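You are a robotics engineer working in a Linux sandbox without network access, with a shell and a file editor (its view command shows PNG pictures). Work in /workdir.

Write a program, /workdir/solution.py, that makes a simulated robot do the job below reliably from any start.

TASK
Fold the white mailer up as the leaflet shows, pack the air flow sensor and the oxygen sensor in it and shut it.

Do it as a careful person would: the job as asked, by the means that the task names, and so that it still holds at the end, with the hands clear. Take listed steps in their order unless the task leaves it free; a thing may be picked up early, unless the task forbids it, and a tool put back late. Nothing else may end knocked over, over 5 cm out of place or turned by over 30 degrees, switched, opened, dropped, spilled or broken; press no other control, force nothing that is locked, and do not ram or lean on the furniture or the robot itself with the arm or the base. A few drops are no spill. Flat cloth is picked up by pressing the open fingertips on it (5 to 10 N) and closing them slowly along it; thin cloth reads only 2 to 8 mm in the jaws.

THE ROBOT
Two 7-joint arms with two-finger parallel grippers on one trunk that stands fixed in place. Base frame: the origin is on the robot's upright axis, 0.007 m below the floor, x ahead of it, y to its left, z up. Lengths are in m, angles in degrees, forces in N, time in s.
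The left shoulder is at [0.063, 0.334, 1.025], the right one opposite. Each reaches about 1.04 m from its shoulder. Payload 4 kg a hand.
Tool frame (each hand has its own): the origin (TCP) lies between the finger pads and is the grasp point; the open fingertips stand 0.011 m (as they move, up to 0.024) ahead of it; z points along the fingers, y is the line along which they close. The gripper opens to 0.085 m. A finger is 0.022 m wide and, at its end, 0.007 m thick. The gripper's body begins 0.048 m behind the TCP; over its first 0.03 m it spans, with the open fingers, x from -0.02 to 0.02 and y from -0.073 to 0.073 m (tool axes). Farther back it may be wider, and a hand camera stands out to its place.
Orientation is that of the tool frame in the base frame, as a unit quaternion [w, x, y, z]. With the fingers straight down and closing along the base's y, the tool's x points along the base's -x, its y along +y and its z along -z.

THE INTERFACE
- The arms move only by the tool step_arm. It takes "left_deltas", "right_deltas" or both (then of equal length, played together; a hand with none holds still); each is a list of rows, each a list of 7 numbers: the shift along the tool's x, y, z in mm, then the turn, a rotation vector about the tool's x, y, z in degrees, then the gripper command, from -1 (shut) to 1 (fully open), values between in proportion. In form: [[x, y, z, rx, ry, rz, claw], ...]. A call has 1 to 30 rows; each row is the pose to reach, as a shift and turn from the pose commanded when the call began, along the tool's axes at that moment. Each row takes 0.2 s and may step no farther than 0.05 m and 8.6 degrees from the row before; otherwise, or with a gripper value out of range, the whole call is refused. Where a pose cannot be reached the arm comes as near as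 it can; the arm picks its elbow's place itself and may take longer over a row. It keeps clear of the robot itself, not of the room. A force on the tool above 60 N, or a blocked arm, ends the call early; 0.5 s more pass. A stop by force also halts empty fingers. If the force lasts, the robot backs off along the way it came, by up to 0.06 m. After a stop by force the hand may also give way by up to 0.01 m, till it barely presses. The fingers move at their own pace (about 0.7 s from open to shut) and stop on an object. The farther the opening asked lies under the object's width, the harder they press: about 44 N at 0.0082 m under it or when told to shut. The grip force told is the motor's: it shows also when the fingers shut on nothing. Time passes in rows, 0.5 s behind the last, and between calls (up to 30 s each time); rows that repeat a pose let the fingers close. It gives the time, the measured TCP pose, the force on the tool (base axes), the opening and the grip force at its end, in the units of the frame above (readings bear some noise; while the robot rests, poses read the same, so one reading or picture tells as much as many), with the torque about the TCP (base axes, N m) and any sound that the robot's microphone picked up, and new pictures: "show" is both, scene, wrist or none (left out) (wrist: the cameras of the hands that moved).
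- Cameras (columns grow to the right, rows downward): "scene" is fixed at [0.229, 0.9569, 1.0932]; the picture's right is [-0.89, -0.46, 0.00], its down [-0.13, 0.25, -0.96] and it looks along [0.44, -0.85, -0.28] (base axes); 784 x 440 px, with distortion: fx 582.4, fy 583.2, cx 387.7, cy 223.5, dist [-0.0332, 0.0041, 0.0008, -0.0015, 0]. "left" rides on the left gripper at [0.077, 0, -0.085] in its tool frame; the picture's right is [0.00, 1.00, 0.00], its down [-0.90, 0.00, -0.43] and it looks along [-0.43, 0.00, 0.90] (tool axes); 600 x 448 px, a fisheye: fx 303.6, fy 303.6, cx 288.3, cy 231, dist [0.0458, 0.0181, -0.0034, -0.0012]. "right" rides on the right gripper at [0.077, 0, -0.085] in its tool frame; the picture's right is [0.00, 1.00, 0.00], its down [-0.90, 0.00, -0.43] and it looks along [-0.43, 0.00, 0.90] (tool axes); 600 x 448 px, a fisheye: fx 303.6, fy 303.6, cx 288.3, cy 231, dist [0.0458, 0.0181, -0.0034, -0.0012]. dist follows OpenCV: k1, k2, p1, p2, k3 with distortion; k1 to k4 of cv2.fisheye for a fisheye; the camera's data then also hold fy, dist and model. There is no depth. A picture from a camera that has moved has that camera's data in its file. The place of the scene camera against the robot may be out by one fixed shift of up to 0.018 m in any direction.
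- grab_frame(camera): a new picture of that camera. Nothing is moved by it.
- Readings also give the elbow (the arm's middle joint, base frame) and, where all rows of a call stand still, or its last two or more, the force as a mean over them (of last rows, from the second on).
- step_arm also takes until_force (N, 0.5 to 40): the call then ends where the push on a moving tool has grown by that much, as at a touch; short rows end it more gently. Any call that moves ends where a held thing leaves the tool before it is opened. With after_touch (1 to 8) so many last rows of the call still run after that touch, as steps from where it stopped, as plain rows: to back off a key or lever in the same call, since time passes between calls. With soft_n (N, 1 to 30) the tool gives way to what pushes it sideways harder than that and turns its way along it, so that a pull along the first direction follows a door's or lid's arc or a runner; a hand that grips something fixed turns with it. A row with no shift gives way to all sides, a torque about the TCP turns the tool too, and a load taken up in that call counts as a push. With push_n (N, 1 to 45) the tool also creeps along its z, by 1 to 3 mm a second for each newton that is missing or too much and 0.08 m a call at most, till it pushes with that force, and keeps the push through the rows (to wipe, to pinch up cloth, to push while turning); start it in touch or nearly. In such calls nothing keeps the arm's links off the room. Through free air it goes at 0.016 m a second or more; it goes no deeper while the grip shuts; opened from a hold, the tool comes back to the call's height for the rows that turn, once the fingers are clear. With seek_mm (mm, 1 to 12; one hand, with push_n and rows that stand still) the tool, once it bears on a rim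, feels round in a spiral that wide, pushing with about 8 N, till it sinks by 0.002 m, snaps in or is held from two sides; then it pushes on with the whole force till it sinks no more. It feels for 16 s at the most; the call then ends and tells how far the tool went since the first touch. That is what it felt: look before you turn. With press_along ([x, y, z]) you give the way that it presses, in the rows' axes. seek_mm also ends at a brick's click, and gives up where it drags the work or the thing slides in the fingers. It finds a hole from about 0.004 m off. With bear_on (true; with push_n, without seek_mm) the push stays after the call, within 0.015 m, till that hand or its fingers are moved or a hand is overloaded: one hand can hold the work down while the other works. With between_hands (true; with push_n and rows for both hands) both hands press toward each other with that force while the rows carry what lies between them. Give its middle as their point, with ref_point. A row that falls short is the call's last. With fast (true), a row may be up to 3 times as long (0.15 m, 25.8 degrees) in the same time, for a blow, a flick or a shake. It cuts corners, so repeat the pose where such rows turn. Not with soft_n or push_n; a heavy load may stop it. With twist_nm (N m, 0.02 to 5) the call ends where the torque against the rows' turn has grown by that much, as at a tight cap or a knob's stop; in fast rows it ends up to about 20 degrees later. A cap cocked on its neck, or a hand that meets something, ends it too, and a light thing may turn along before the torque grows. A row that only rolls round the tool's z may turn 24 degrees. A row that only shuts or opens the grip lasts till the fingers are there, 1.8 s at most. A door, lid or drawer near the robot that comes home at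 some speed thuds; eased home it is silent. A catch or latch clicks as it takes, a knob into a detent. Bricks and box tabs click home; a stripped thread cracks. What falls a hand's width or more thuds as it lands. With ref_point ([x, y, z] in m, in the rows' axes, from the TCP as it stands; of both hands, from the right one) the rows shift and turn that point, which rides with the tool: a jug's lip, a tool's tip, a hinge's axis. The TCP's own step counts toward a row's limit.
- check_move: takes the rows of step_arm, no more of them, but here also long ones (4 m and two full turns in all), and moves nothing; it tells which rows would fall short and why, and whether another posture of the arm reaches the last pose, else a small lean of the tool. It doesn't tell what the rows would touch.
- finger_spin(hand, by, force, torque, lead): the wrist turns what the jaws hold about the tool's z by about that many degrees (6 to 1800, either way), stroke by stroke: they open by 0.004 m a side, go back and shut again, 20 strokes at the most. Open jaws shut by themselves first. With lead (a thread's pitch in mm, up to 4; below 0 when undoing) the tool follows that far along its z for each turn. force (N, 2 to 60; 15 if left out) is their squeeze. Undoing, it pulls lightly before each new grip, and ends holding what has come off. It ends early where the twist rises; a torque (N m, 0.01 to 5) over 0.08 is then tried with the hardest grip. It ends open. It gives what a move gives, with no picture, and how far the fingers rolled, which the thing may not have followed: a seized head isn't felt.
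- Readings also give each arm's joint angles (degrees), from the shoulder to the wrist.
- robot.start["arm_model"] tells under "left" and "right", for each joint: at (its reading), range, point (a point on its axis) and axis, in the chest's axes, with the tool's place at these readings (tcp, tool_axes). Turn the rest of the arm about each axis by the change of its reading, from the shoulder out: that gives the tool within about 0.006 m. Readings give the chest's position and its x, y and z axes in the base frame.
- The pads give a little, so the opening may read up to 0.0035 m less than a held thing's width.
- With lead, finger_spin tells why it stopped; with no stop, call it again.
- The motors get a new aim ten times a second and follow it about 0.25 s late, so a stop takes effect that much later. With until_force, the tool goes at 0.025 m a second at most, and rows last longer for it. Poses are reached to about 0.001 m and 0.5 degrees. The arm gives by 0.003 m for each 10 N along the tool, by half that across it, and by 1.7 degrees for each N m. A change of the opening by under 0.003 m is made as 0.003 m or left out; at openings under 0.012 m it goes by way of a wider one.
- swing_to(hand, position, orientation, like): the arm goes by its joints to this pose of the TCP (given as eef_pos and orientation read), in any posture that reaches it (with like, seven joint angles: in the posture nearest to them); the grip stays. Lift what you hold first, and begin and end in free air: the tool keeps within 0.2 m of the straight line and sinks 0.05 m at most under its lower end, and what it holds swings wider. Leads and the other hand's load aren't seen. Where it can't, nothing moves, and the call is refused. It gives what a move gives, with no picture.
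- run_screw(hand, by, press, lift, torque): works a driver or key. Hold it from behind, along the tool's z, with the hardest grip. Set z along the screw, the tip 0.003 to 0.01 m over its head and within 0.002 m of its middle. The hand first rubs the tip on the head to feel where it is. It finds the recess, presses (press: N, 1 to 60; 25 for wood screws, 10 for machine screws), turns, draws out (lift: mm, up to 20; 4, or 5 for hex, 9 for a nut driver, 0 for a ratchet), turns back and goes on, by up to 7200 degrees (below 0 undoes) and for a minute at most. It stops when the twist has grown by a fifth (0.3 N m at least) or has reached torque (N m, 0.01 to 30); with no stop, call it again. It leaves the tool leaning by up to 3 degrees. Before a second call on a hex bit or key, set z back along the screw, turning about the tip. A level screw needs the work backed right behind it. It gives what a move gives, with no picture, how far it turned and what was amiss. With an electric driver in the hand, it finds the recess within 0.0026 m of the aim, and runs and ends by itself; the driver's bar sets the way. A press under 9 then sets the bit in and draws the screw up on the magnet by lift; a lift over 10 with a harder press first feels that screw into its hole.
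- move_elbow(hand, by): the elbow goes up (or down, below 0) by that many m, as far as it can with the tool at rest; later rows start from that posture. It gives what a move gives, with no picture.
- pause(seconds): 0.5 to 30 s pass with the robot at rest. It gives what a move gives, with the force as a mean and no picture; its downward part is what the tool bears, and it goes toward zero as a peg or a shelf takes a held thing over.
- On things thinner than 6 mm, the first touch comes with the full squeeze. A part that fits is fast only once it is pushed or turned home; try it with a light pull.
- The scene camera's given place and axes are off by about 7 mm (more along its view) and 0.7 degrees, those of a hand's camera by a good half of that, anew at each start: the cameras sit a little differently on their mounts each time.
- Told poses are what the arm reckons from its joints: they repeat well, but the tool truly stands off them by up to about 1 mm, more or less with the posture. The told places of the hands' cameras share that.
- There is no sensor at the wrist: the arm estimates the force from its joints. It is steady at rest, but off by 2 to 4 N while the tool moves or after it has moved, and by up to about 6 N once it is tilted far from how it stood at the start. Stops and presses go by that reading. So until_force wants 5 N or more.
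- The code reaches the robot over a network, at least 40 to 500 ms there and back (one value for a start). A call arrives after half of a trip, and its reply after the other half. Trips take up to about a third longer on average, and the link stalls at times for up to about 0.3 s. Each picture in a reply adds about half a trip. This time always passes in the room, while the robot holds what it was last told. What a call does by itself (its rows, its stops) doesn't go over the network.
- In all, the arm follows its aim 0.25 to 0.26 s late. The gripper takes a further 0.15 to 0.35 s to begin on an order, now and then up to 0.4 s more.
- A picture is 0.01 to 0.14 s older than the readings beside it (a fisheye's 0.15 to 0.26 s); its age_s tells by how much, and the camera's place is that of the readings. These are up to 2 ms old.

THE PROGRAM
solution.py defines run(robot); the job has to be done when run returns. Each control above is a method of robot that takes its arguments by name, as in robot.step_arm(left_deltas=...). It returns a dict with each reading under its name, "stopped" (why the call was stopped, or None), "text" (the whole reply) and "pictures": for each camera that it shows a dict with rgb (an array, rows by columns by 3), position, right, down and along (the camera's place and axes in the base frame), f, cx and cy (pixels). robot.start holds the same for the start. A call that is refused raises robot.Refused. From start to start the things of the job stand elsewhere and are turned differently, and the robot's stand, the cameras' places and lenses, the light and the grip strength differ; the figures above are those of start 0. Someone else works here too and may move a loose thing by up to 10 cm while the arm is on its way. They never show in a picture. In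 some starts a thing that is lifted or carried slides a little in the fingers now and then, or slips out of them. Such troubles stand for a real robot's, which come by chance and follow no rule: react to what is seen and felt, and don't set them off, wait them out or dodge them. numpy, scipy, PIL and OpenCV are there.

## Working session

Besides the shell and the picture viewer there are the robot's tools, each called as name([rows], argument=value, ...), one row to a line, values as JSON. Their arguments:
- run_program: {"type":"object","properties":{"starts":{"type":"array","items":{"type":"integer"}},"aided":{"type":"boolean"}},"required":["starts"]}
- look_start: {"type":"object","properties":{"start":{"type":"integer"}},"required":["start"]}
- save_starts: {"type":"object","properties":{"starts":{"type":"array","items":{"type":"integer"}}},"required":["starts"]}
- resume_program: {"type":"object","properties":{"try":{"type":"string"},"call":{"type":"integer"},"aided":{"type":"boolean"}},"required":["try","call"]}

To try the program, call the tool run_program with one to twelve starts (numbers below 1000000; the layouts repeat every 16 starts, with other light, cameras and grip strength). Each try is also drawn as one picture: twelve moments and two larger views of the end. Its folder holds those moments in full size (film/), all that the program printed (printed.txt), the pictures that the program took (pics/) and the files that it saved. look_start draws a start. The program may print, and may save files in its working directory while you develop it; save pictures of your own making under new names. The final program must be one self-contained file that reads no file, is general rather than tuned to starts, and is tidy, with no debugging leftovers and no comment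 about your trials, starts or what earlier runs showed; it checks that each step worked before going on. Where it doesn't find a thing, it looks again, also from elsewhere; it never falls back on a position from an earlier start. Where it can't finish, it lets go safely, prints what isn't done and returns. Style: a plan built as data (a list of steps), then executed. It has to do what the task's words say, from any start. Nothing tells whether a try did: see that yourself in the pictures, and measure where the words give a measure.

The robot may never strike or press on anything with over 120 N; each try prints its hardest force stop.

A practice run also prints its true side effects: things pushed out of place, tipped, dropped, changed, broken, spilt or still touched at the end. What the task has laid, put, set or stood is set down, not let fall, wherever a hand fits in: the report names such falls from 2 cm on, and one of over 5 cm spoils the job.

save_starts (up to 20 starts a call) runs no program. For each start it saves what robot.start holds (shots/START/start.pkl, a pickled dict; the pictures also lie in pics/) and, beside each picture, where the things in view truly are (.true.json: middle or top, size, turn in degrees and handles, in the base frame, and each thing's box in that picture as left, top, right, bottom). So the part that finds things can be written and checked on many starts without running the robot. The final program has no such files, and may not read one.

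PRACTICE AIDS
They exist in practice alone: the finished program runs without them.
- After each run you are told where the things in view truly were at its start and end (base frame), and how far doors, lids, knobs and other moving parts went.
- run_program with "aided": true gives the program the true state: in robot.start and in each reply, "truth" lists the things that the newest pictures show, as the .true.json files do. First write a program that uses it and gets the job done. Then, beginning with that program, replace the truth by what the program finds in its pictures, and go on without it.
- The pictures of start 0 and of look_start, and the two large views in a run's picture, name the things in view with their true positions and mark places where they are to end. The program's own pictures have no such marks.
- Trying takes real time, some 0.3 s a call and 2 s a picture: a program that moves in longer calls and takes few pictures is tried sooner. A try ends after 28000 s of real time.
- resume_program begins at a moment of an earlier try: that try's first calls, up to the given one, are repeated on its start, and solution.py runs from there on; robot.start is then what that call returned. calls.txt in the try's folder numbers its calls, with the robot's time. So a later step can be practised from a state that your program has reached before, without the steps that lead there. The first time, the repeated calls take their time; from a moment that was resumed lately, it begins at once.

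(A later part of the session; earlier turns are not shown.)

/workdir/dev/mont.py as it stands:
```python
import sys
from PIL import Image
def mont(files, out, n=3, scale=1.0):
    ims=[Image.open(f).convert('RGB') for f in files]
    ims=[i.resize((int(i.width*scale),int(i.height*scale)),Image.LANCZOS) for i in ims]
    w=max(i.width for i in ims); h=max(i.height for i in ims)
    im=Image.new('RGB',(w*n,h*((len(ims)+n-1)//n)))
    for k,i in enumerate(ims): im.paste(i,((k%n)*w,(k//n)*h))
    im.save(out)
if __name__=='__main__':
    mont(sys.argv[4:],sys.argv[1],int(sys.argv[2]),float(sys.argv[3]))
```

View /workdir/tmp/m.png

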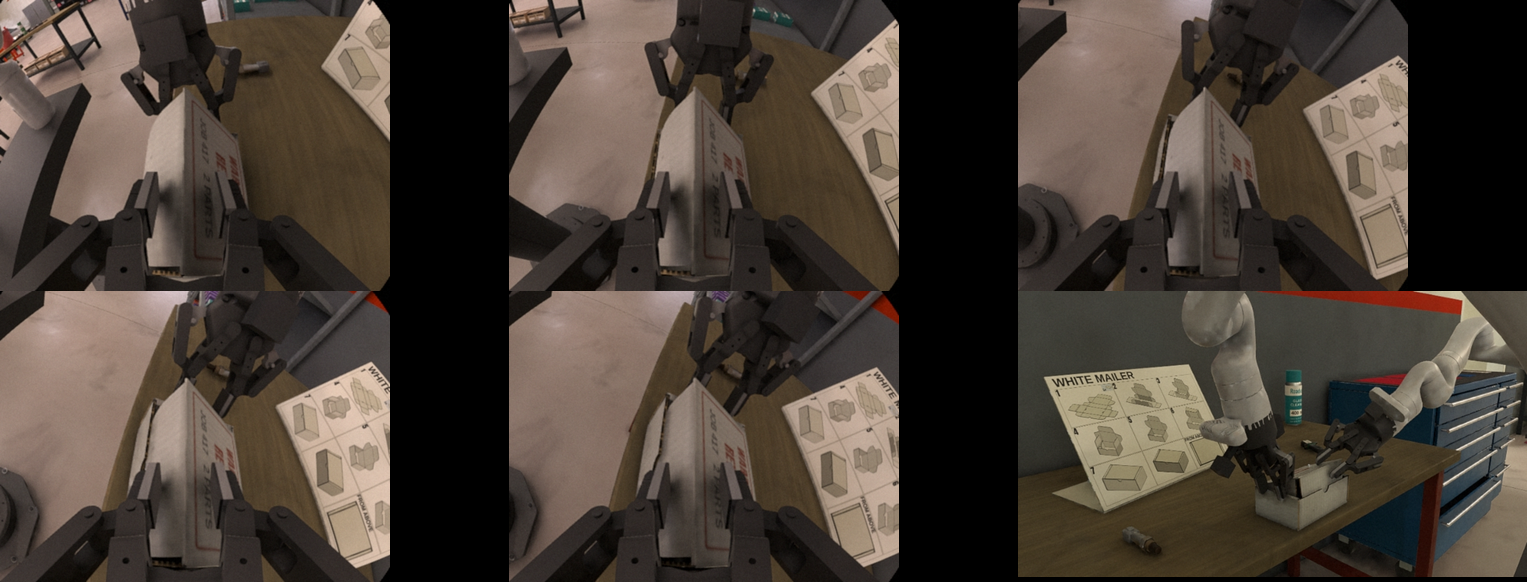

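```bash
cd /workdir && ls && ls dev runs && cat mk.sh show.sh && cat dev/p1_motion.py
```

```text
__pycache__
dev
mk.sh
pics
runs
shots
show.sh
solution.py
start0
tmp
dev:
base0.py
cam.py
dbg.py
e1.py
e2.py
e_ears.py
e_front.py
e_lid.py
e_side.py
e_side2.py
e_wing.py
geo.py
job0.py
kin.py
mont.py
p1_motion.py
p2_mailer.py
p5_paths.py

runs:
002_start9
003_start9
004_start9
005_start9
006_start9
007_start9
008_start9
009_start9
010_start9
011_start12
011_start2
011_start25
012_start2
012_start25
012_start6
012_start9
013_start9
014_start9
015_start2
015_start25
015_start6
015_start9
016_start9
017_start9
018_start9
019_start9
020_start9
021_start9
022_start9
023_start9
024_start9
025_start9
026_start9
027_start9
#!/bin/bash
cd /workdir; cat dev/p*.py dev/dbg.py "$@" > solution.py; python3 -m py_compile solution.py
#!/bin/bash
cd /workdir; n=$(ls runs | tail -1 | cut -c1-3)
for d in runs/${n}_*; do echo "== $d $(tail -1 $d/calls.txt)"; cat $d/log.txt | grep -v '^touch' | cut -c1-${W:-260}; done
p=$(ls runs/${n}_*/pics/*.png 2>/dev/null | grep -v '/000_' | tail -${N:-9}); [ -n "$p" ] && python3 dev/mont.py tmp/m.png 3 0.65 $p
import cv2
import numpy as np
from scipy import ndimage, optimize
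from scipy.spatial.transform import Rotation

HANDS = ("left", "right")
X, Y, Z = np.eye(3)


# ---------------------------------------------------------------- geometry (mm, degrees)

def sin(a):
    return np.sin(np.radians(a))


def cos(a):
    return np.cos(np.radians(a))


def wrap(a):
    return (a + 180.0) % 360.0 - 180.0


def heading(v):
    return float(np.degrees(np.arctan2(v[1], v[0])))


def unit(v):
    v = np.asarray(v, float)
    return v / np.linalg.norm(v, axis=-1, keepdims=True)


def frame(rot=None, at=(0, 0, 0)):
    pose = np.eye(4)
    if rot is not None:
        pose[:3, :3] = rot
    pose[:3, 3] = at
    return pose


def shift(x=0.0, y=0.0, z=0.0):
    return frame(at=(x, y, z))


def turn(axis, angle, through=(0, 0, 0)):
    rot = Rotation.from_rotvec(np.asarray(axis, float) * angle, degrees=True).as_matrix()
    return frame(rot, np.asarray(through, float) - rot @ through)


def apply(pose, points):
    return np.asarray(points, float) @ pose[:3, :3].T + pose[:3, 3]


def inv(pose):
    return frame(pose[:3, :3].T, -pose[:3, :3].T @ pose[:3, 3])


def rotvec(pose):
    return Rotation.from_matrix(pose[:3, :3]).as_rotvec(degrees=True)


def apart(a, b):
    """The distance and the angle between two poses."""
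    step = inv(a) @ b
    return float(np.linalg.norm(step[:3, 3])), float(np.linalg.norm(rotvec(step)))


def blend(a, b, share):
    step = inv(a) @ b
    return a @ shift(*step[:3, 3] * share) @ turn(rotvec(step), share)


def tip_reach(opening):
    """How far the fingertips stand ahead of the TCP."""
    return -32.4 + np.sqrt(57.5 ** 2 - (opening / 2 - 5.7) ** 2)


def upright(camera_side):
    """Fingers straight down, with the hand's camera toward that heading."""
    return turn(Z, camera_side) @ turn(X, 180)


def leaning(camera_side, *leans):
    """An upright hand whose wrist is then leant, for each (heading, angle), toward that heading."""
    pose = upright(camera_side)
    for toward, angle in leans:
        pose = turn((-sin(toward), cos(toward), 0), angle) @ pose
    return pose


def tips_at(point, attitude, opening=0.0, spot=(0, 0, 0)):
    """The TCP pose that brings a spot of the fingers (tool axes, from between the tips) to a point."""
    return shift(*point) @ attitude @ shift(-spot[0], -spot[1], -spot[2] - tip_reach(opening))


def mirrored(pose):
    """The left hand's pose that matches a right hand's pose across the plane x = 0."""
    return np.diag([-1.0, 1, 1, 1]) @ pose @ np.diag([1.0, -1, 1, 1])


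def sweep(a, b, extra_roll=0.0):
    """Poses on the straight line from a to b that tilt the shortest way and roll as they go."""
    step = inv(a) @ b
    axis = np.cross(Z, step[:3, 2])
    tilt = axis / max(np.linalg.norm(axis), 1e-9) * np.degrees(np.arccos(np.clip(step[2, 2], -1, 1)))
    roll = heading((turn(tilt, -1) @ step)[:, 0]) + extra_roll
    count = int(max(np.linalg.norm(step[:3, 3]) / 45, np.hypot(roll, np.linalg.norm(tilt)) / 8.2)) + 1
    return [a @ shift(*step[:3, 3] * s) @ turn(tilt, s) @ turn(Z, roll * s) for s in np.arange(1, count + 1) / count]


# ---------------------------------------------------------------- the arms

class Chain:
    """One arm's kinematics, to tell beforehand whether it can follow a path."""

    def __init__(self, model, chest):
        self.zero = np.array(model["at"], float)
        self.limits = np.array(model["range"], float)
        self.points = apply(chest, np.array(model["point"]) * 1000)
        self.axes = unit(model["axis"]) @ chest[:3, :3].T
        self.tool = chest @ frame(Rotation.from_matrix(np.array(model["tool_axes"]).T).as_matrix(),
                                  np.array(model["tcp"]) * 1000)

    def forward(self, joints):
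        pose, points, axes = np.eye(4), [], []
        turns = Rotation.from_rotvec(self.axes * (joints - self.zero)[:, None], degrees=True).as_matrix()
        for point, axis, rot in zip(self.points, self.axes, turns):
            points.append(apply(pose, point))
            axes.append(pose[:3, :3] @ axis)
            pose = pose @ frame(rot, point - rot @ point)
        return pose @ self.tool, np.array(points), np.array(axes)

    def solve(self, goal, joints):
        """Joint angles near the given ones that reach the goal, or None."""
        middle, half = self.limits.mean(1), np.ptp(self.limits, axis=1) / 2
        for _ in range(15):
            pose, points, axes = self.forward(joints)
            error = np.r_[(goal[:3, 3] - pose[:3, 3]) / 300, np.radians(pose[:3, :3] @ rotvec(inv(pose) @ goal))]
            if np.linalg.norm(error) < 3e-3:
                return joints
            jacobian = np.vstack([np.cross(axes, pose[:3, 3] - points).T / 300, axes.T])
            eased = jacobian / (1 + 30 * ((joints - middle) / half) ** 40)
            step = eased.T @ np.linalg.solve(jacobian @ eased.T + 1e-4 * np.eye(6), error)
            joints = np.clip(joints + np.degrees(step) * min(1, 0.3 / np.abs(step).max()), *self.limits.T)
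        return None

    def margin(self, path, joints):
        """The least room that any joint has left along the path; below 0 where it can't be followed."""
        least = np.inf
        for pose in path:
            joints = self.solve(pose, joints)
            if joints is None:
                return -1.0
            least = min(least, np.abs(joints[:, None] - self.limits).min())
        return least


class Trouble(Exception):
    """A step did not come out as it should."""


class Arms:
    """Moves the hands through absolute poses and keeps the newest readings."""

    def __init__(self, robot):
        self.robot = robot
        self.reading = robot.start
        self.aim = {hand: self.pose(hand) for hand in HANDS}
        self.jaws = {hand: min(self.opening(hand), 85.0) for hand in HANDS}
        chest = frame(Rotation.from_matrix(np.array(robot.start["chest axes"]).T).as_matrix(),
                      np.array(robot.start["chest position"]) * 1000)
        self.chain = {hand: Chain(robot.start["arm_model"][hand], chest) for hand in HANDS}

    def pose(self, hand):
        w, x, y, z = self.reading[hand + "_orientation"]
        return frame(Rotation.from_quat([x, y, z, w]).as_matrix(),
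                     np.array(self.reading[hand + "_eef_pos"]) * 1000)

    def opening(self, hand):
        return self.reading[hand + "_opening"] * 1000

    def force(self, hand):
        return np.array(self.reading[hand + "_contact_force"])

    def joints(self, hand):
        return np.array(self.reading[hand + "_joint angles"])

    def rows(self, paths, speed, spin):
        """Cuts paths of equally many (pose, opening) stations into rows."""
        rows = {hand: [] for hand in paths}
        last = {hand: (self.aim[hand], self.jaws[hand]) for hand in paths}
        for stations in zip(*paths.values()):
            goal = {hand: s if isinstance(s, tuple) else (s, last[hand][1]) for hand, s in zip(paths, stations)}
            gaps = np.array([apart(last[hand][0], goal[hand][0]) for hand in paths])
            count = max(1, int(np.ceil((gaps / (speed * 0.2, spin * 0.2)).max() - 1e-6)))
            for hand in paths:
                (a, jaw_a), (b, jaw_b) = last[hand], goal[hand]
                rows[hand] += [(blend(a, b, s), jaw_a + (jaw_b - jaw_a) * s) for s in np.arange(1, count + 1) / count]
            last = goal
        return rows

    def play(self, paths, speed=240.0, spin=42.0, **options):
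        """Runs the hands along their paths together. Returns why it was stopped, or None."""
        rows = self.rows(paths, speed, spin)
        for first in range(0, len(next(iter(rows.values()))), 30):
            deltas = {}
            for hand in rows:
                steps = [(inv(self.aim[hand]) @ pose, jaw) for pose, jaw in rows[hand][first:first + 30]]
                deltas[hand + "_deltas"] = [[*map(float, step[:3, 3]), *map(float, rotvec(step)),
                                             float(np.clip(jaw / 42.5 - 1, -1, 1))] for step, jaw in steps]
            self.reading = self.robot.step_arm(**deltas, **options)
            stopped = self.reading["stopped"]
            for hand in rows:
                self.aim[hand], self.jaws[hand] = rows[hand][first:first + 30][-1]
                distance, angle = apart(self.aim[hand], self.pose(hand))
                if not stopped and (distance > 12 or angle > 4):
                    stopped = f"the {hand} hand fell short"
            if stopped:
                for hand in rows:
                    self.aim[hand] = self.pose(hand)
                return stopped
        return None

    def move(self, hand, *path, **options):
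        return self.play({hand: path}, **options)

    def route(self, hand, stations, then=()):
        """Rows through free air that roll the way round that suits the wrist, also for the poses that follow."""
        rows = [(self.aim[hand], self.jaws[hand])]
        poses = [s[0] if isinstance(s, tuple) else s for s in (*stations, *then)]
        for k, station in enumerate(stations):
            start, jaw = rows[-1]
            ways = [sweep(start, poses[k], extra) for extra in (0, 360, -360)]
            way = ways[0]
            if apart(start, poses[k])[1] > 20:
                before = [pose for pose, _ in rows]
                after = [pose for a, b in zip(poses[k:], poses[k + 1:]) for pose in sweep(a, b)]
                way = max(ways, key=lambda w: min(self.chain[hand].margin(before + w[::2] + after, self.joints(hand)), 12)
                          - len(w) / 20)
            rows += zip(way, np.linspace(jaw, station[1] if isinstance(station, tuple) else jaw, len(way) + 1)[1:])
        return rows[1:]

    def travel(self, paths, then=(), **options):
        """Takes one hand or both through free air."""
        routes = {hand: self.route(hand, stations, then) for hand, stations in paths.items()}
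        count = max(map(len, routes.values()))
        stopped = self.play({hand: rows + rows[-1:] * (count - len(rows)) for hand, rows in routes.items()}, **options)
        if stopped:
            raise Trouble(f"a hand was held up on its way ({stopped})")

    def swing(self, hand, pose, like=None):
        x, y, z, w = Rotation.from_matrix(pose[:3, :3]).as_quat()
        options = {} if like is None else {"like": [float(a) for a in like]}
        self.reading = self.robot.swing_to(hand=hand, position=[float(v) / 1000 for v in pose[:3, 3]],
                                           orientation=[float(v) for v in (w, x, y, z)], **options)
        self.aim[hand] = self.pose(hand)

    def give(self, hand, force):
        """How far the hand yields to a force on it."""
        pose, points, axes = self.chain[hand].forward(self.joints(hand))
        levers = np.cross(axes[:4], pose[:3, 3] - points[:4])
        return levers.T @ levers @ force / 1.23e6 + 0.33 * np.asarray(force)

    def bear(self, hand, force):
        """Presses straight down and keeps pressing while the other hand works."""
        way = -unit(self.give(hand, Z))
        self.move(hand, self.aim[hand], self.aim[hand], push_n=float(-force * way[2]), bear_on=True,
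                  press_along=[float(v) for v in way @ self.aim[hand][:3, :3]])
        self.aim[hand] = self.pose(hand)
```

```bash
cd /workdir && cat dev/p2_mailer.py dev/p5_paths.py dev/job0.py dev/dbg.py
```

```text
# ---------------------------------------------------------------- the mailer
# Its frame: origin in the middle of the floor panel, x to the right, y toward the lid, z up.

CARD = 1.5            # half the card's thickness
HALF_DEPTH = 51.5     # from the middle to the creases of the front and back wall
HALF_WIDTH = 83.3     # from the middle to the creases of the side walls
HEIGHT = 58.2
RIM = 6.6             # the strip between a side's outer and inner wall
EAR_CREASE = 80.0
WING_CREASE = 72.3
LID_LENGTH = 99.6
SIDE = {"left": -1, "right": 1}


def cut_pattern():
    """Each panel's parent, a point on its crease, the crease's axis and the panel's flat outline."""
    def both(half):
        return half + [(-x, y) for x, y in reversed(half)]

    lid = HALF_DEPTH + HEIGHT
    flap = lid + LID_LENGTH
    rim = HALF_WIDTH + HEIGHT
    inner = rim + RIM
    ear = [(80, 55), (126, 55), (129.5, 58.5), (129.5, 93), (104, 107.5), (80, 109)]
    panels = {
        "floor": (None, None, None, both([(HALF_WIDTH, -HALF_DEPTH), (HALF_WIDTH, HALF_DEPTH)])),
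        "front": ("floor", (0, -HALF_DEPTH, 0), -X,
                  both([(80, -HALF_DEPTH), (80, -lid), (10.5, -lid), (8.5, -103.5), (3.5, -99.5)])),
        "back": ("floor", (0, HALF_DEPTH, 0), X, both([(80, HALF_DEPTH), (80, lid)])),
        "lid": ("back", (0, lid, 0), X, both([(WING_CREASE, lid), (WING_CREASE, flap)])),
        "flap": ("lid", (0, flap, 0), X, both([(68, flap), (68, 238), (65.5, 249), (59, 257), (48, 260)])),
    }
    for side, s in SIDE.items():
        for name, parent, crease, outline in (
                ("front ear", "front", EAR_CREASE, [(x, -y) for x, y in ear]),
                ("back ear", "back", EAR_CREASE, ear),
                ("outer", "floor", HALF_WIDTH, [(HALF_WIDTH, -53), (rim, -53), (rim, 53), (HALF_WIDTH, 53)]),
                ("rim", side + " outer", rim, [(rim, -49), (inner, -49), (inner, 49), (rim, 49)]),
                ("inner", side + " rim", inner, [(inner, -49), (204.5, -46), (204.5, 46), (inner, 49)]),
                ("wing", "lid", WING_CREASE, [(WING_CREASE, 111), (83, 113), (94, 120), (108, 135), (121, 155),
                                              (121, 186), (WING_CREASE, 202)])):
            panels[f"{side} {name}"] = (parent, (s * crease, 0, 0), -s * Y, [(s * x, y) for x, y in outline])
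    return panels


PANELS = cut_pattern()


def panel_pose(name, angles):
    """What carries a panel's flat outline to its place, with the creases folded by these angles."""
    parent, through, axis, _ = PANELS[name]
    if parent is None:
        return np.eye(4)
    return panel_pose(parent, angles) @ turn(axis, angles.get(name, 0.0), through)


# ---------------------------------------------------------------- hand paths
# All in the mailer's frame and for the right hand; the left hand runs their mirror images.
# A station is a pose, or (pose, opening), or (pose, opening, force that the card will put on the hand).

TIP = 5.7    # half the thickness of the shut fingers
PAD = 11.0   # half a finger's width


def finger(point, lean, spot, camera_side, opening=0.0):
    """The pose of a hand that is turned from upright by lean, with a spot of its fingers at a point.

    The spot is given from between the tips, as it lies while the hand is upright.
    """
    return shift(*point) @ lean @ tips_at(-np.asarray(spot, float), upright(camera_side), opening)


def outside(name, angles, x, y):
    """A point on a panel's outer face, and that face's normal."""
    pose = panel_pose(name, angles)
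    return apply(pose, (x, y, -CARD)), -pose[:3, 2]


def on_floor(x, y, lean=0.0, opening=85.0):
    return finger((x, y, CARD), turn(X, -lean), (0, PAD * np.sign(lean), 0), 90 if lean > 0 else -90, opening)


def on_side():
    return finger((190, 0, CARD), turn(Y, 25), (PAD, 0, 0), 180, 60)


def behind_front(angle, load=4.5):
    """The shut fingers lie against the front wall from outside."""
    depth = 12.0 if angle < 65 else 0.0
    point, normal = outside("front", {"front": angle}, 50, -(HALF_DEPTH + HEIGHT - 12 + depth))
    return finger(point, turn(X, 25), (0, PAD, depth), 90), 0, load * normal


def front_pinch(angle):
    """The fingers stand astride the front wall."""
    point = apply(panel_pose("front", {"front": angle}), (35, -(HALF_DEPTH + HEIGHT - 27), 0))
    return finger(point, turn(X, 90 - angle), (0, 0, 0), 180)


def behind_lid(angle):
    """The shut fingers reach behind the tuck flap from the side; the angle is that of the back wall."""
    lean = np.interp(angle, (12, 50), (54, 82))
    point, _ = outside("flap", {"back": angle}, 68, 232)
    return finger(point, turn(Z, np.interp(angle, (12, 70), (-10, 0))) @ turn(Y, lean),
                  (-PAD * np.clip((90 - angle) / 10, -1, 1), -TIP, 24), 180)


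def behind_ear(wall, wall_angle, angle):
    """The shut fingers lie against an ear from outside, with the hand leaning out to the side."""
    way = 1 if wall == "back" else -1
    name = f"right {wall} ear"
    point, normal = outside(name, {wall: wall_angle, name: angle}, EAR_CREASE + 36, way * 86)
    swing = way * np.interp(angle, (0, 140), (8, -15))
    edge = -way * TIP * np.clip((90 - angle + way * -swing) / 10, -1, 1)
    return finger(point, turn(Z, swing) @ turn(Y, 55), (-PAD, edge, 0), 180), 0, 2 * normal


def side_angles(total):
    """How a side's three creases share a bend."""
    over = max(total - 90, min(total * 0.45, 15))
    rim = np.interp(over, (0, 20, 108, 160, 180), (0, 10, 96, 96, 70))
    return {"right outer": total - over, "right rim": rim, "right inner": over - rim}


def behind_side(total):
    """One finger carries a side up and over; the other comes to back the outer wall."""
    lean = np.interp(total, (90, 150, 180, 230, 260), (50, 35, 20, 14, 0))
    reach = np.interp(total, (110, 200, 230, 255), (188, 196, 197, 202))
    point, _ = outside("right inner", side_angles(total), reach, -10)
    opening = np.interp(total, (60, 110, 160, 180), (0, 52, 52, 60))
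    if total > 150:
        opening = min(opening, (HALF_WIDTH + CARD + 1 - point[0]) / cos(lean))
    face = np.interp(total + lean, (170, 190), (TIP + 1, 0))
    return finger(point, turn(Y, lean), (-opening / 2 - face, 0, 0), -90, opening), opening


def on_rim(height):
    return finger((EAR_CREASE - 1, -10, height), turn(X, 8), (0, -PAD, 0), -90), 0


def on_ears(opening, height, y=0.0):
    """The fingers lie across the top edges of a side's two ears, one on each."""
    return finger((83, y, height), turn(Y, 80) @ turn(X, 6), (PAD, 0, 13), 180, opening), opening


def side_pinch(opening=0.0):
    """The fingers stand astride the middle of a side."""
    return finger((EAR_CREASE, 0, 27), turn(X, 8), (0, 0, 15), -90), opening


def flap_pinch(angles):
    """The fingers reach in from the side, astride the tuck flap."""
    flat = finger((42, HALF_DEPTH + HEIGHT + LID_LENGTH + 25, 0), turn(Z, 12) @ turn(Y, 90), (0, 0, 0), -90)
    return panel_pose("flap", angles) @ flat


def behind_wing(angles):
    """One finger carries a wing round to the front; the other comes to back the lid."""
    angle = angles["right wing"]
    point, _ = outside("right wing", angles, WING_CREASE + 38, 166)
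    face = np.interp(angle, (80, 100), (TIP + 1, 0))
    back, _ = outside("lid", angles, 0, 166)
    opening = max(back[1] + np.interp(angle, (110, 150), (5, 0)) - point[1] - face, 0)
    edge = np.interp(angle, (90, 180), (0, 2))
    return finger(point, turn(Y, 82), (0, -opening / 2 - face, edge), 180, opening), opening


def over_lid(angles):
    """One finger lies on the lid and one on the tuck flap, with the crease between them."""
    crease = HALF_DEPTH + HEIGHT + LID_LENGTH
    on_lid, _ = outside("lid", angles, 20, crease - 27)
    on_flap, _ = outside("flap", angles, 20, crease + 27)
    span = on_lid - on_flap
    opening = float(np.linalg.norm(span))
    return finger((on_lid + on_flap) / 2, turn(X, heading(span[1:])) @ turn(Y, 60), (PAD, 0, 0), 180, opening), opening


def on_corner():
    """The shut fingers press on the outer edge of a rim, clear of the lid."""
    return finger((HALF_WIDTH, 0, HEIGHT + CARD), turn(Y, 20), (4.5 - PAD, 0, 0), 0, 40)
REST_JOINTS = [0, 20, 0, 90, 0, 70, 140]
class Job:
    def __init__(s, robot):
        s.arms = a = Arms(robot); s.robot = robot
        r = a.reading
        if 'white mailer' not in tr(r): r = robot.grab_frame(camera='scene')
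        s.box = true_box(r)
        if a.reading['time_s'] > 1: s.box[2, 3] = globals().get('BOXZ', 744.8)
    def survey(s):
        r = s.arms.reading
        if 'white mailer' not in tr(r): r = s.robot.grab_frame(camera='scene')
        z = s.box[2, 3]; s.box = true_box(r); s.box[2, 3] = z
    def W(s, hand, p):
        if isinstance(p, tuple):
            force = s.box[:3, :3] @ (np.array(p[2] if len(p) > 2 else (0, 0, 0), float) * (SIDE[hand], 1, 1))
            return (shift(*-s.arms.give(hand, force)) @ s.W(hand, p[0]), p[1])
        return s.box @ (p if hand == 'right' else mirrored(p))
    def local(s, hand, measured=False):
        p = inv(s.box) @ (s.arms.pose(hand) if measured else s.arms.aim[hand])
        return p if hand == 'right' else mirrored(p)
    def go(s, hand, *path, then=(), **o): s.arms.travel({hand: [s.W(hand, p) for p in path]}, [s.W(hand, p) for p in then], **o)
    def work(s, hand, path, **o):
        o.setdefault('speed', 80); o.setdefault('spin', 30)
        st = s.arms.move(hand, *[s.W(hand, p) for p in path], **o)
        if st: log('STOP', st)
    def steps(s, tag, hand, path, **o):
        for k, p in enumerate(path): s.work(hand, [p], **o); say(f'{tag}{k} {s.arms.joints(hand).astype(int)}', s.arms)
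    def touch(s, hand, pose):
        s.work(hand, [shift(z=5) @ pose], speed=150)
        err = (s.local(hand, True) - s.local(hand))[:3, 3]
        s.arms.move(hand, s.W(hand, shift(z=-12) @ pose), until_force=6)
        dz = (s.local(hand, True) - pose)[2, 3]
        log('touch', hand, 'err', err, 'dz %.2f' % dz)
        return dz
    def hold(s, hand, pose, opening, force=38, up=110):
        s.go(hand, (shift(z=up) @ pose, opening), then=[pose])
        dz = s.touch(hand, pose); s.arms.bear(hand, force); return dz
    def rise(s, hand, by=110):
        s.arms.move(hand, shift(z=by) @ s.arms.aim[hand]); s.arms.aim[hand] = s.arms.pose(hand)
    def cage(s, goal):
        a = s.arms; B = s.box
        att = {h: leaning(180 - SIDE[h] * 60, (180 + SIDE[h] * 30, 6)) for h in HANDS}
        def spot(h, B, z): return tips_at(apply(B, (SIDE[h] * 116, 119, z)), att[h])
        a.travel({h: [(spot(h, B, 150), 0), spot(h, B, 8.0)] for h in HANDS})
        mid = shift(0, 119, 0)
        path = [blend(B @ mid, goal @ mid, t) @ inv(mid) for t in np.linspace(0, 1, 8)]
        a.play({h: [spot(h, P, -2.5) for P in path] for h in HANDS}, speed=80)
        a.travel({h: [spot(h, goal, 150), shift(-120, -SIDE[h] * 150, 0) @ spot(h, goal, 180)] for h in HANDS}, show='scene')
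        s.survey(); say('caged', a)
def rest(a, t): a.reading = a.robot.pause(seconds=t)
import pickle, json, time
np.set_printoptions(precision=1, suppress=True, linewidth=200)
SHORT = {'front wall':'F','back wall':'B','left front ear':'eLF','right front ear':'eRF','left back ear':'eLB','right back ear':'eRB','left outer wall':'Lo','left wall top':'Lt','left inner wall':'Li','right outer wall':'Ro','right wall top':'Rt','right inner wall':'Ri','lid':'lid','left lid wing':'wL','right lid wing':'wR','tuck flap':'tuck'}
def tr(r): return {t['name']: t for t in (r.get('truth') or [])}
LONG = {'front wall':'front','back wall':'back','tuck flap':'flap','lid':'lid'}
for _s in ('left','right'):
    LONG.update({_s+' front ear':_s+' front ear',_s+' back ear':_s+' back ear',_s+' outer wall':_s+' outer',_s+' wall top':_s+' rim',_s+' inner wall':_s+' inner',_s+' lid wing':_s+' wing'})
def true_named(r):
    t = tr(r)
    return {s: t['white mailer ' + n]['now'] for n, s in LONG.items() if 'white mailer ' + n in t}
def true_box(r):
    t = tr(r); m = t['white mailer']; ang = true_named(r)
    A = [np.zeros(3)]; W = [np.array(m['centre']) * 1000]
    for n, s in LONG.items():
        if s not in ang: continue
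        chain = s; ok = True
        while PANELS[chain][0] != 'floor':
            chain = PANELS[chain][0]; ok &= chain in ang
        if not ok: continue
        p = np.array(PANELS[s][1], float)
        if 'ear' in s: p[1] = 81.3 if 'back' in s else -81.3
        if 'wing' in s: p[1] = 157.9
        A.append(apply(panel_pose(s, ang), p)); W.append(np.array(t['white mailer ' + n]['pivot']) * 1000)
    A = np.array(A); W = np.array(W); a = A - A.mean(0); w = W - W.mean(0)
    yaw = np.degrees(np.arctan2((a[:, 0] * w[:, 1] - a[:, 1] * w[:, 0]).sum(), (a[:, :2] * w[:, :2]).sum())) if len(A) > 3 else m['yaw']
    return shift(*W.mean(0)) @ turn(Z, yaw) @ shift(*-A.mean(0))
def true_angles(r):
    t = tr(r)
    return {s: t['white mailer ' + n]['now'] for n, s in SHORT.items() if 'white mailer ' + n in t}
def state(r):
    t = tr(r); m = t.get('white mailer')
    B = true_box(r) if m else None
    return (f"box {B[:3, 3]} {heading(B[:, 0]):.1f} t{m['tilt']} " if m else '') + ' '.join(f'{k}={v:.0f}' for k, v in true_angles(r).items() if abs(v) > 0.6)
KNOWN = ('time_s', 'left_', 'right_', 'chest', 'left joints allow', 'right joints allow')
def extra(r): return ' | '.join(l for l in r['text'].split('\n') if not l.startswith(KNOWN)).replace("the force on the tool changed by as much as was asked; the commanded pose now lies on the row's line, as far along as the tool got", 'touch')
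def say(tag, a):
    r = a.reading
    print(f"{tag}: t={r['time_s']} L{a.force('left')} R{a.force('right')} {state(r)} {extra(r)}")
import builtins
_logf = [None]
def log(*x):
    if _logf[0] is None: _logf[0] = open('log.txt', 'w')
    builtins.print(*x, file=_logf[0], flush=True)
def say(tag, a):
    r = a.reading
    log(f"{tag}: t={r['time_s']} L{a.force('left')} R{a.force('right')} {state(r)} {extra(r)}")
```

```bash
cd /workdir && for f in e_front e_lid e_ears e_side e_side2 e_wing e1; do echo "#### $f"; cat dev/$f.py; done
```

```text
#### e_front
def run(robot):
    j = Job(robot); a = j.arms; R, L = 'right', 'left'
    j.cage(shift(535, 20, j.box[2, 3]) @ turn(Z, -91))
    j.box[2, 3] += j.hold(L, on_floor(28, 15, 8), 85); say('bear', a)
    path = [behind_front(an) for an in range(0, 137, 8)]
    p0 = shift(0, -8, 0) @ path[0][0]
    j.go(R, (shift(z=60) @ p0, 0), p0, then=path)
    j.work(R, path); say('front', a); rest(a, 8); say('held', a)
    j.work(R, [behind_front(an, 0) for an in (120, 100, 80, 66, 55)]); say('free', a)
    j.go(R, shift(160, 0, 80) @ j.local(R))
    j.rise(L, 90)
    P = front_pinch(77)
    j.go(L, (shift(0, -12, 55) @ P, 30), P); j.work(L, [(P, 0)]); say(f'pinch {a.opening(L)} {a.reading["left_grasp_force"]}', a)
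    tilt = shift(z=1) @ turn(X, 12, (0, -HALF_DEPTH, 0))
    j.work(L, [tilt @ P], show='both'); say('tilt', a); log({k: v['centre'] for k, v in tr(a.reading).items()})
    p0 = behind_lid(10)
    j.go(R, shift(50, 0, 60) @ p0, shift(50, 0, 0) @ p0, then=[p0, behind_lid(90), behind_lid(138)]); j.work(R, [p0], show='scene'); say('under', a)
    j.work(L, [P, (P, 30)]); j.go(L, shift(0, -12, 55) @ P); say('let go', a); j.survey()
    j.hold(L, on_floor(0, -12), 85); say('bear', a)
    j.steps('lid', R, [behind_lid(an) for an in (20, 30, 45, 60, 75, 85)]); rest(a, 3)
    j.work(R, [behind_lid(an) for an in (70, 55, 42)]); say('eased', a)
    j.rise(L, 90); j.survey(); j.hold(L, on_side(), 60); say('bear', a)
    j.work(R, [behind_lid(an) for an in range(50, 121, 10)]); say('lid', a)
    j.steps('lid', R, [behind_lid(an) for an in (130, 136, 141)]); rest(a, 8); say('held', a)
    j.work(R, [behind_lid(an) for an in range(130, 59, -10)]); say('free', a)
    j.go(R, shift(110, 0, 0) @ j.local(R), show='both')
#### e_lid
def run(robot):
    j = Job(robot); a = j.arms; R, L = 'right', 'left'
    a.jaws[L] = 0; P = j.local(L)
    tilt = shift(z=8) @ turn(Y, -12, (-121, 0, 0)); tilt = np.diag([-1.,1,1,1]) @ tilt @ np.diag([-1.,1,1,1])
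    j.work(L, [tilt @ P], show='both'); say('tilt', a); log({k: v.get('centre') for k, v in tr(a.reading).items() if 'lid' in k or 'tuck' in k})
    p0 = behind_lid(10)
    j.go(R, shift(50, 0, 60) @ p0, shift(50, 0, 0) @ p0, then=[p0, behind_lid(90), behind_lid(138)]); j.work(R, [p0], show='scene'); say('under', a)
    j.work(L, [P, (P, 30)]); j.go(L, shift(0, -12, 55) @ P); say('let go', a); j.survey()
    j.hold(L, on_floor(0, -12), 85); say('bear', a)
    j.steps('lid', R, [behind_lid(an) for an in (20, 30, 45, 60, 75, 85)]); rest(a, 3)
    j.work(R, [behind_lid(an) for an in (70, 55, 42)]); say('eased', a)
    j.rise(L, 90); j.survey(); j.hold(L, on_side(), 60); say('bear', a)
    j.work(R, [behind_lid(an) for an in range(50, 121, 10)]); say('lid', a)
    j.steps('lid', R, [behind_lid(an) for an in (130, 136, 141)]); rest(a, 8); say('held', a)
    j.work(R, [behind_lid(an) for an in range(130, 59, -10)]); say('free', a)
    j.go(R, shift(110, 0, 0) @ j.local(R), show='both')
#### e_ears
def run(robot):
    j = Job(robot); a = j.arms; R, L = 'right', 'left'
    for h, o in ((R, L), (L, R)):
        if h == L:
            j.hold(R, on_side(), 60); j.rise(L, 110); j.survey()
        for w in ('back', 'front'):
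            path = [behind_ear(w, 80, an) for an in range(-20, 141, 10)]
            j.go(h, (shift(40, 0, 70) @ path[0][0], 0), shift(25, 0, 0) @ path[0][0], path[0][0], then=path)
            j.work(h, path[:12]); say(f'{h} {w} 90', a)
            j.work(h, path[12:], show='wrist'); say('140', a); rest(a, 6)
            j.work(h, [behind_ear(w, 80, an)[0] for an in range(130, 49, -20)]); 
            j.go(h, shift(50, 0, 30) @ j.local(h), show='wrist'); say('free', a)
    robot.grab_frame(camera='scene')
#### e_side
def fold_side(j, h, o, P):
    a = j.arms
    j.work(o, [shift(z=14) @ turn(Y, 10, (100, 0, 0)) @ P], show='scene'); say('tilt', a)
    path = [behind_side(t) for t in range(20, 271, 10)]
    p0 = path[0][0]
    j.go(h, shift(170, 0, 20) @ j.local(h))
    j.go(h, (shift(40, 0, 60) @ p0, 0), shift(40, 0, 0) @ p0, then=path); j.work(h, [p0], show='scene')
    j.work(o, [P]); say('down', a)
    j.work(h, path[1:12])
    j.steps('over', h, [behind_side(t) for t in (150, 170, 190, 210, 230, 250, 270)], show='wrist')
    P, w = behind_side(270)
    j.work(h, [(P, 7)], show='wrist'); say(f'squeeze {a.opening(h)}', a)
    j.work(h, [(P, 30)], show='both'); say('open', a)
def run(robot):
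    j = Job(robot); a = j.arms; R, L = 'right', 'left'
    j.go(L, shift(40, 0, 40) @ j.local(L))
    j.rise(R, 110); j.survey()
    P = side_pinch()[0]
    j.go(R, (shift(z=70) @ P, 40))
    j.go(L, on_ears(78, 85)); j.work(L, [on_ears(78, 53)], show='both'); say('press', a)
    t = true_angles(a.reading); df, db = (88 - t.get('F', 75)) * .9, (88 - t.get('B', 71)) * .9
    o = 78 - df - db
    j.work(L, [on_ears(78 - (df + db) * s, 53 - 3 * s, (df - db) / 2 * s) for s in (.2, .4, .6, .8, 1, 1)], show='both'); say('drawn', a)
    j.work(R, [P]); j.work(R, [(P, 0)], show='wrist'); say(f'pinch {a.opening(R)}', a)
    j.go(L, on_ears(o, 110)); say('off', a)
    fold_side(j, L, R, P)
#### e_side2
def roll(j, h):
    a = j.arms
    j.work(h, [behind_side(t) for t in range(30, 251, 10)], show='wrist'); say('250', a)
    j.work(h, [behind_side(t) for t in (255, 255, 260, 260, 265, 265, 270)], show='wrist'); say(f'270 {a.opening(h)}', a)
    P, w = behind_side(270)
    j.work(h, [(P, 0)], show='wrist'); say(f'squeeze {a.opening(h)}', a)
    return P
def run(robot):
    j = Job(robot); a = j.arms; R, L = 'right', 'left'; a.jaws[R] = 0; a.jaws[L] = 0
    P, w = behind_side(270)
    j.work(R, [(j.local(R), 30)]); j.rise(R, 70)
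    h, o = R, L
    j.go(h, shift(170, 0, 40) @ j.local(h))
    j.work(o, [shift(z=14) @ turn(Y, 10, (100, 0, 0)) @ P], show='scene'); say('tilt', a)
    path = [behind_side(t) for t in range(20, 271, 10)]
    p0 = path[0][0]
    j.go(h, (shift(40, 0, 60) @ p0, 0), shift(40, 0, 0) @ p0, then=path); j.work(h, [p0], show='scene')
    j.work(o, [P]); say('down', a)
    P = roll(j, R)
    for h in (R, L):
        j.work(h, [(P, 26)], show='wrist'); say('open', a)
        j.rise(h, 65); j.work(h, [on_rim(72), on_rim(72), on_rim(72), on_rim(62)])
        j.steps('rim', h, [on_rim(z) for z in (54, 50)], show='wrist'); log(list(a.reading))
        j.work(h, [on_rim(130)], show='wrist'); say('done', a)
    robot.grab_frame(camera='scene')
#### e_wing
def A(**k):
    d={n:90 for n in PANELS if n not in('lid','flap','left wing','right wing')}
    d.update({q.replace('_',' '):v for q,v in k.items()}); return d
def run(robot):
    j = Job(robot); a = j.arms; R, L = 'right', 'left'
    P = front_pinch(90)
    for h, o in ((R, L), (L, R)):
        j.go(h, shift(130, 0, 0) @ j.local(h)); j.survey()
        j.go(o, (shift(0, 0, 70) @ P, 24), P); j.work(o, [(P, 0)]); say('pinch', a)
        if h == R:
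            path = [flap_pinch(A(flap=f)) for f in range(0, 106, 7)]
            j.go(h, (shift(60, 0, 0) @ path[0], 30), path[0], then=path, show='wrist'); j.work(h, [(path[0], 0)]); say('flap', a)
            j.work(h, path, show='both'); say('flap', a); rest(a, 2)
            j.work(h, path[:7:-1]); j.work(h, [(path[8], 30)]); j.go(h, shift(110, 0, 0) @ path[8], show='wrist'); say('free', a)
        path = [behind_wing(A(right_wing=w)) for w in range(-20, 161, 10)]
        j.go(h, (shift(50, 0, 0) @ path[0][0], 0), path[0], then=path)
        j.work(h, path[:7], show='wrist'); say('wing40', a)
        j.work(h, path[7:13], show='wrist'); say('wing100', a)
        j.work(h, path[13:], show='wrist'); say('wing160', a); rest(a, 6)
        j.work(h, path[:8:-2]); j.go(h, shift(60, 0, 0) @ j.local(h), show='wrist'); say('free', a)
        j.work(o, [(P, 24)]); j.go(o, shift(0, -10, 40) @ P, shift(0, -40, 70) @ P)
    j.go(R, shift(150, 0, 0) @ j.local(R)); j.survey()
    j.go(L, shift(60, 0, 60) @ j.local(L))
    j.go(L, (shift(70, 0, 40) @ on_corner(), 40)); j.hold(L, on_corner(), 40, 25, 15); say('hold', a)
    W = dict(left_wing=92, right_wing=92)
    p0 = over_lid(A(lid=-5, flap=45))
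    j.go(R, (shift(90, 10, 10) @ p0[0], p0[1]), p0, show='both')
    j.steps('lid', R, [over_lid(A(lid=l, flap=f)) for l, f in ((3, 70), (10, 90), (25, 105), (40, 110), (54, 111), (61, 110), (67, 105))], show='wrist')
    p, w = over_lid(A(lid=67, flap=105))
    robot.grab_frame(camera='scene')
#### e1
def A(**k):
    d={n:90 for n in PANELS if n not in('lid','flap','left wing','right wing')}
    d.update({q.replace('_',' '):v for q,v in k.items()}); return d
def out(P): return shift(max(220 - P[0, 3], 0), 0, 0) @ P
def run(robot):
    j = Job(robot); a = j.arms; R, L = 'right', 'left'; a.jaws[L] = 0
    def via(h, *path, then=(), **o):
        p = path[0]
        j.go(h, out(j.local(h)), (out(p[0]), p[1]), *path, then=then, **o)
    P = front_pinch(90)
    j.work(L, [(P, 24)]); j.go(L, shift(0, -6, 40) @ P, shift(0, -40, 70) @ P)
    for h, o in ((L, R),):
        j.go(h, out(j.local(h))); j.survey()
        via(o, (shift(0, -40, 70) @ P, 24), shift(0, -6, 40) @ P, P); j.work(o, [(P, 0)]); say('pinch', a)
        path = [behind_wing(A(right_wing=w)) for w in range(-20, 161, 10)]
        via(h, (shift(50, 0, 0) @ path[0][0], 0), path[0], then=path)
        j.work(h, path, show='wrist'); say('wing160', a); rest(a, 6)
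        j.work(h, path[:8:-2]); j.go(h, shift(60, 0, 0) @ j.local(h), show='wrist'); say('free', a)
        j.work(o, [(P, 24)]); j.go(o, shift(0, -6, 40) @ P, shift(0, -40, 70) @ P)
    j.survey()
    via(L, (shift(25, 0, 25) @ on_corner(), 40)); j.hold(L, on_corner(), 40, 25, 15); say('hold', a)
    p0 = over_lid(A(lid=-5, flap=45))
    via(R, (shift(70, 15, 15) @ p0[0], p0[1]), p0, show='both')
    j.steps('lid', R, [over_lid(A(lid=l, flap=f)) for l, f in ((3, 70), (10, 90), (25, 105), (40, 112), (54, 114), (61, 114), (67, 108))], show='wrist')
    p, w = over_lid(A(lid=67, flap=108))
    hinge = (0, HALF_DEPTH, HEIGHT)
    j.work(R, [(shift(z=-2) @ p @ shift(0, 0, 0), w)])
    robot.grab_frame(camera='scene')
```

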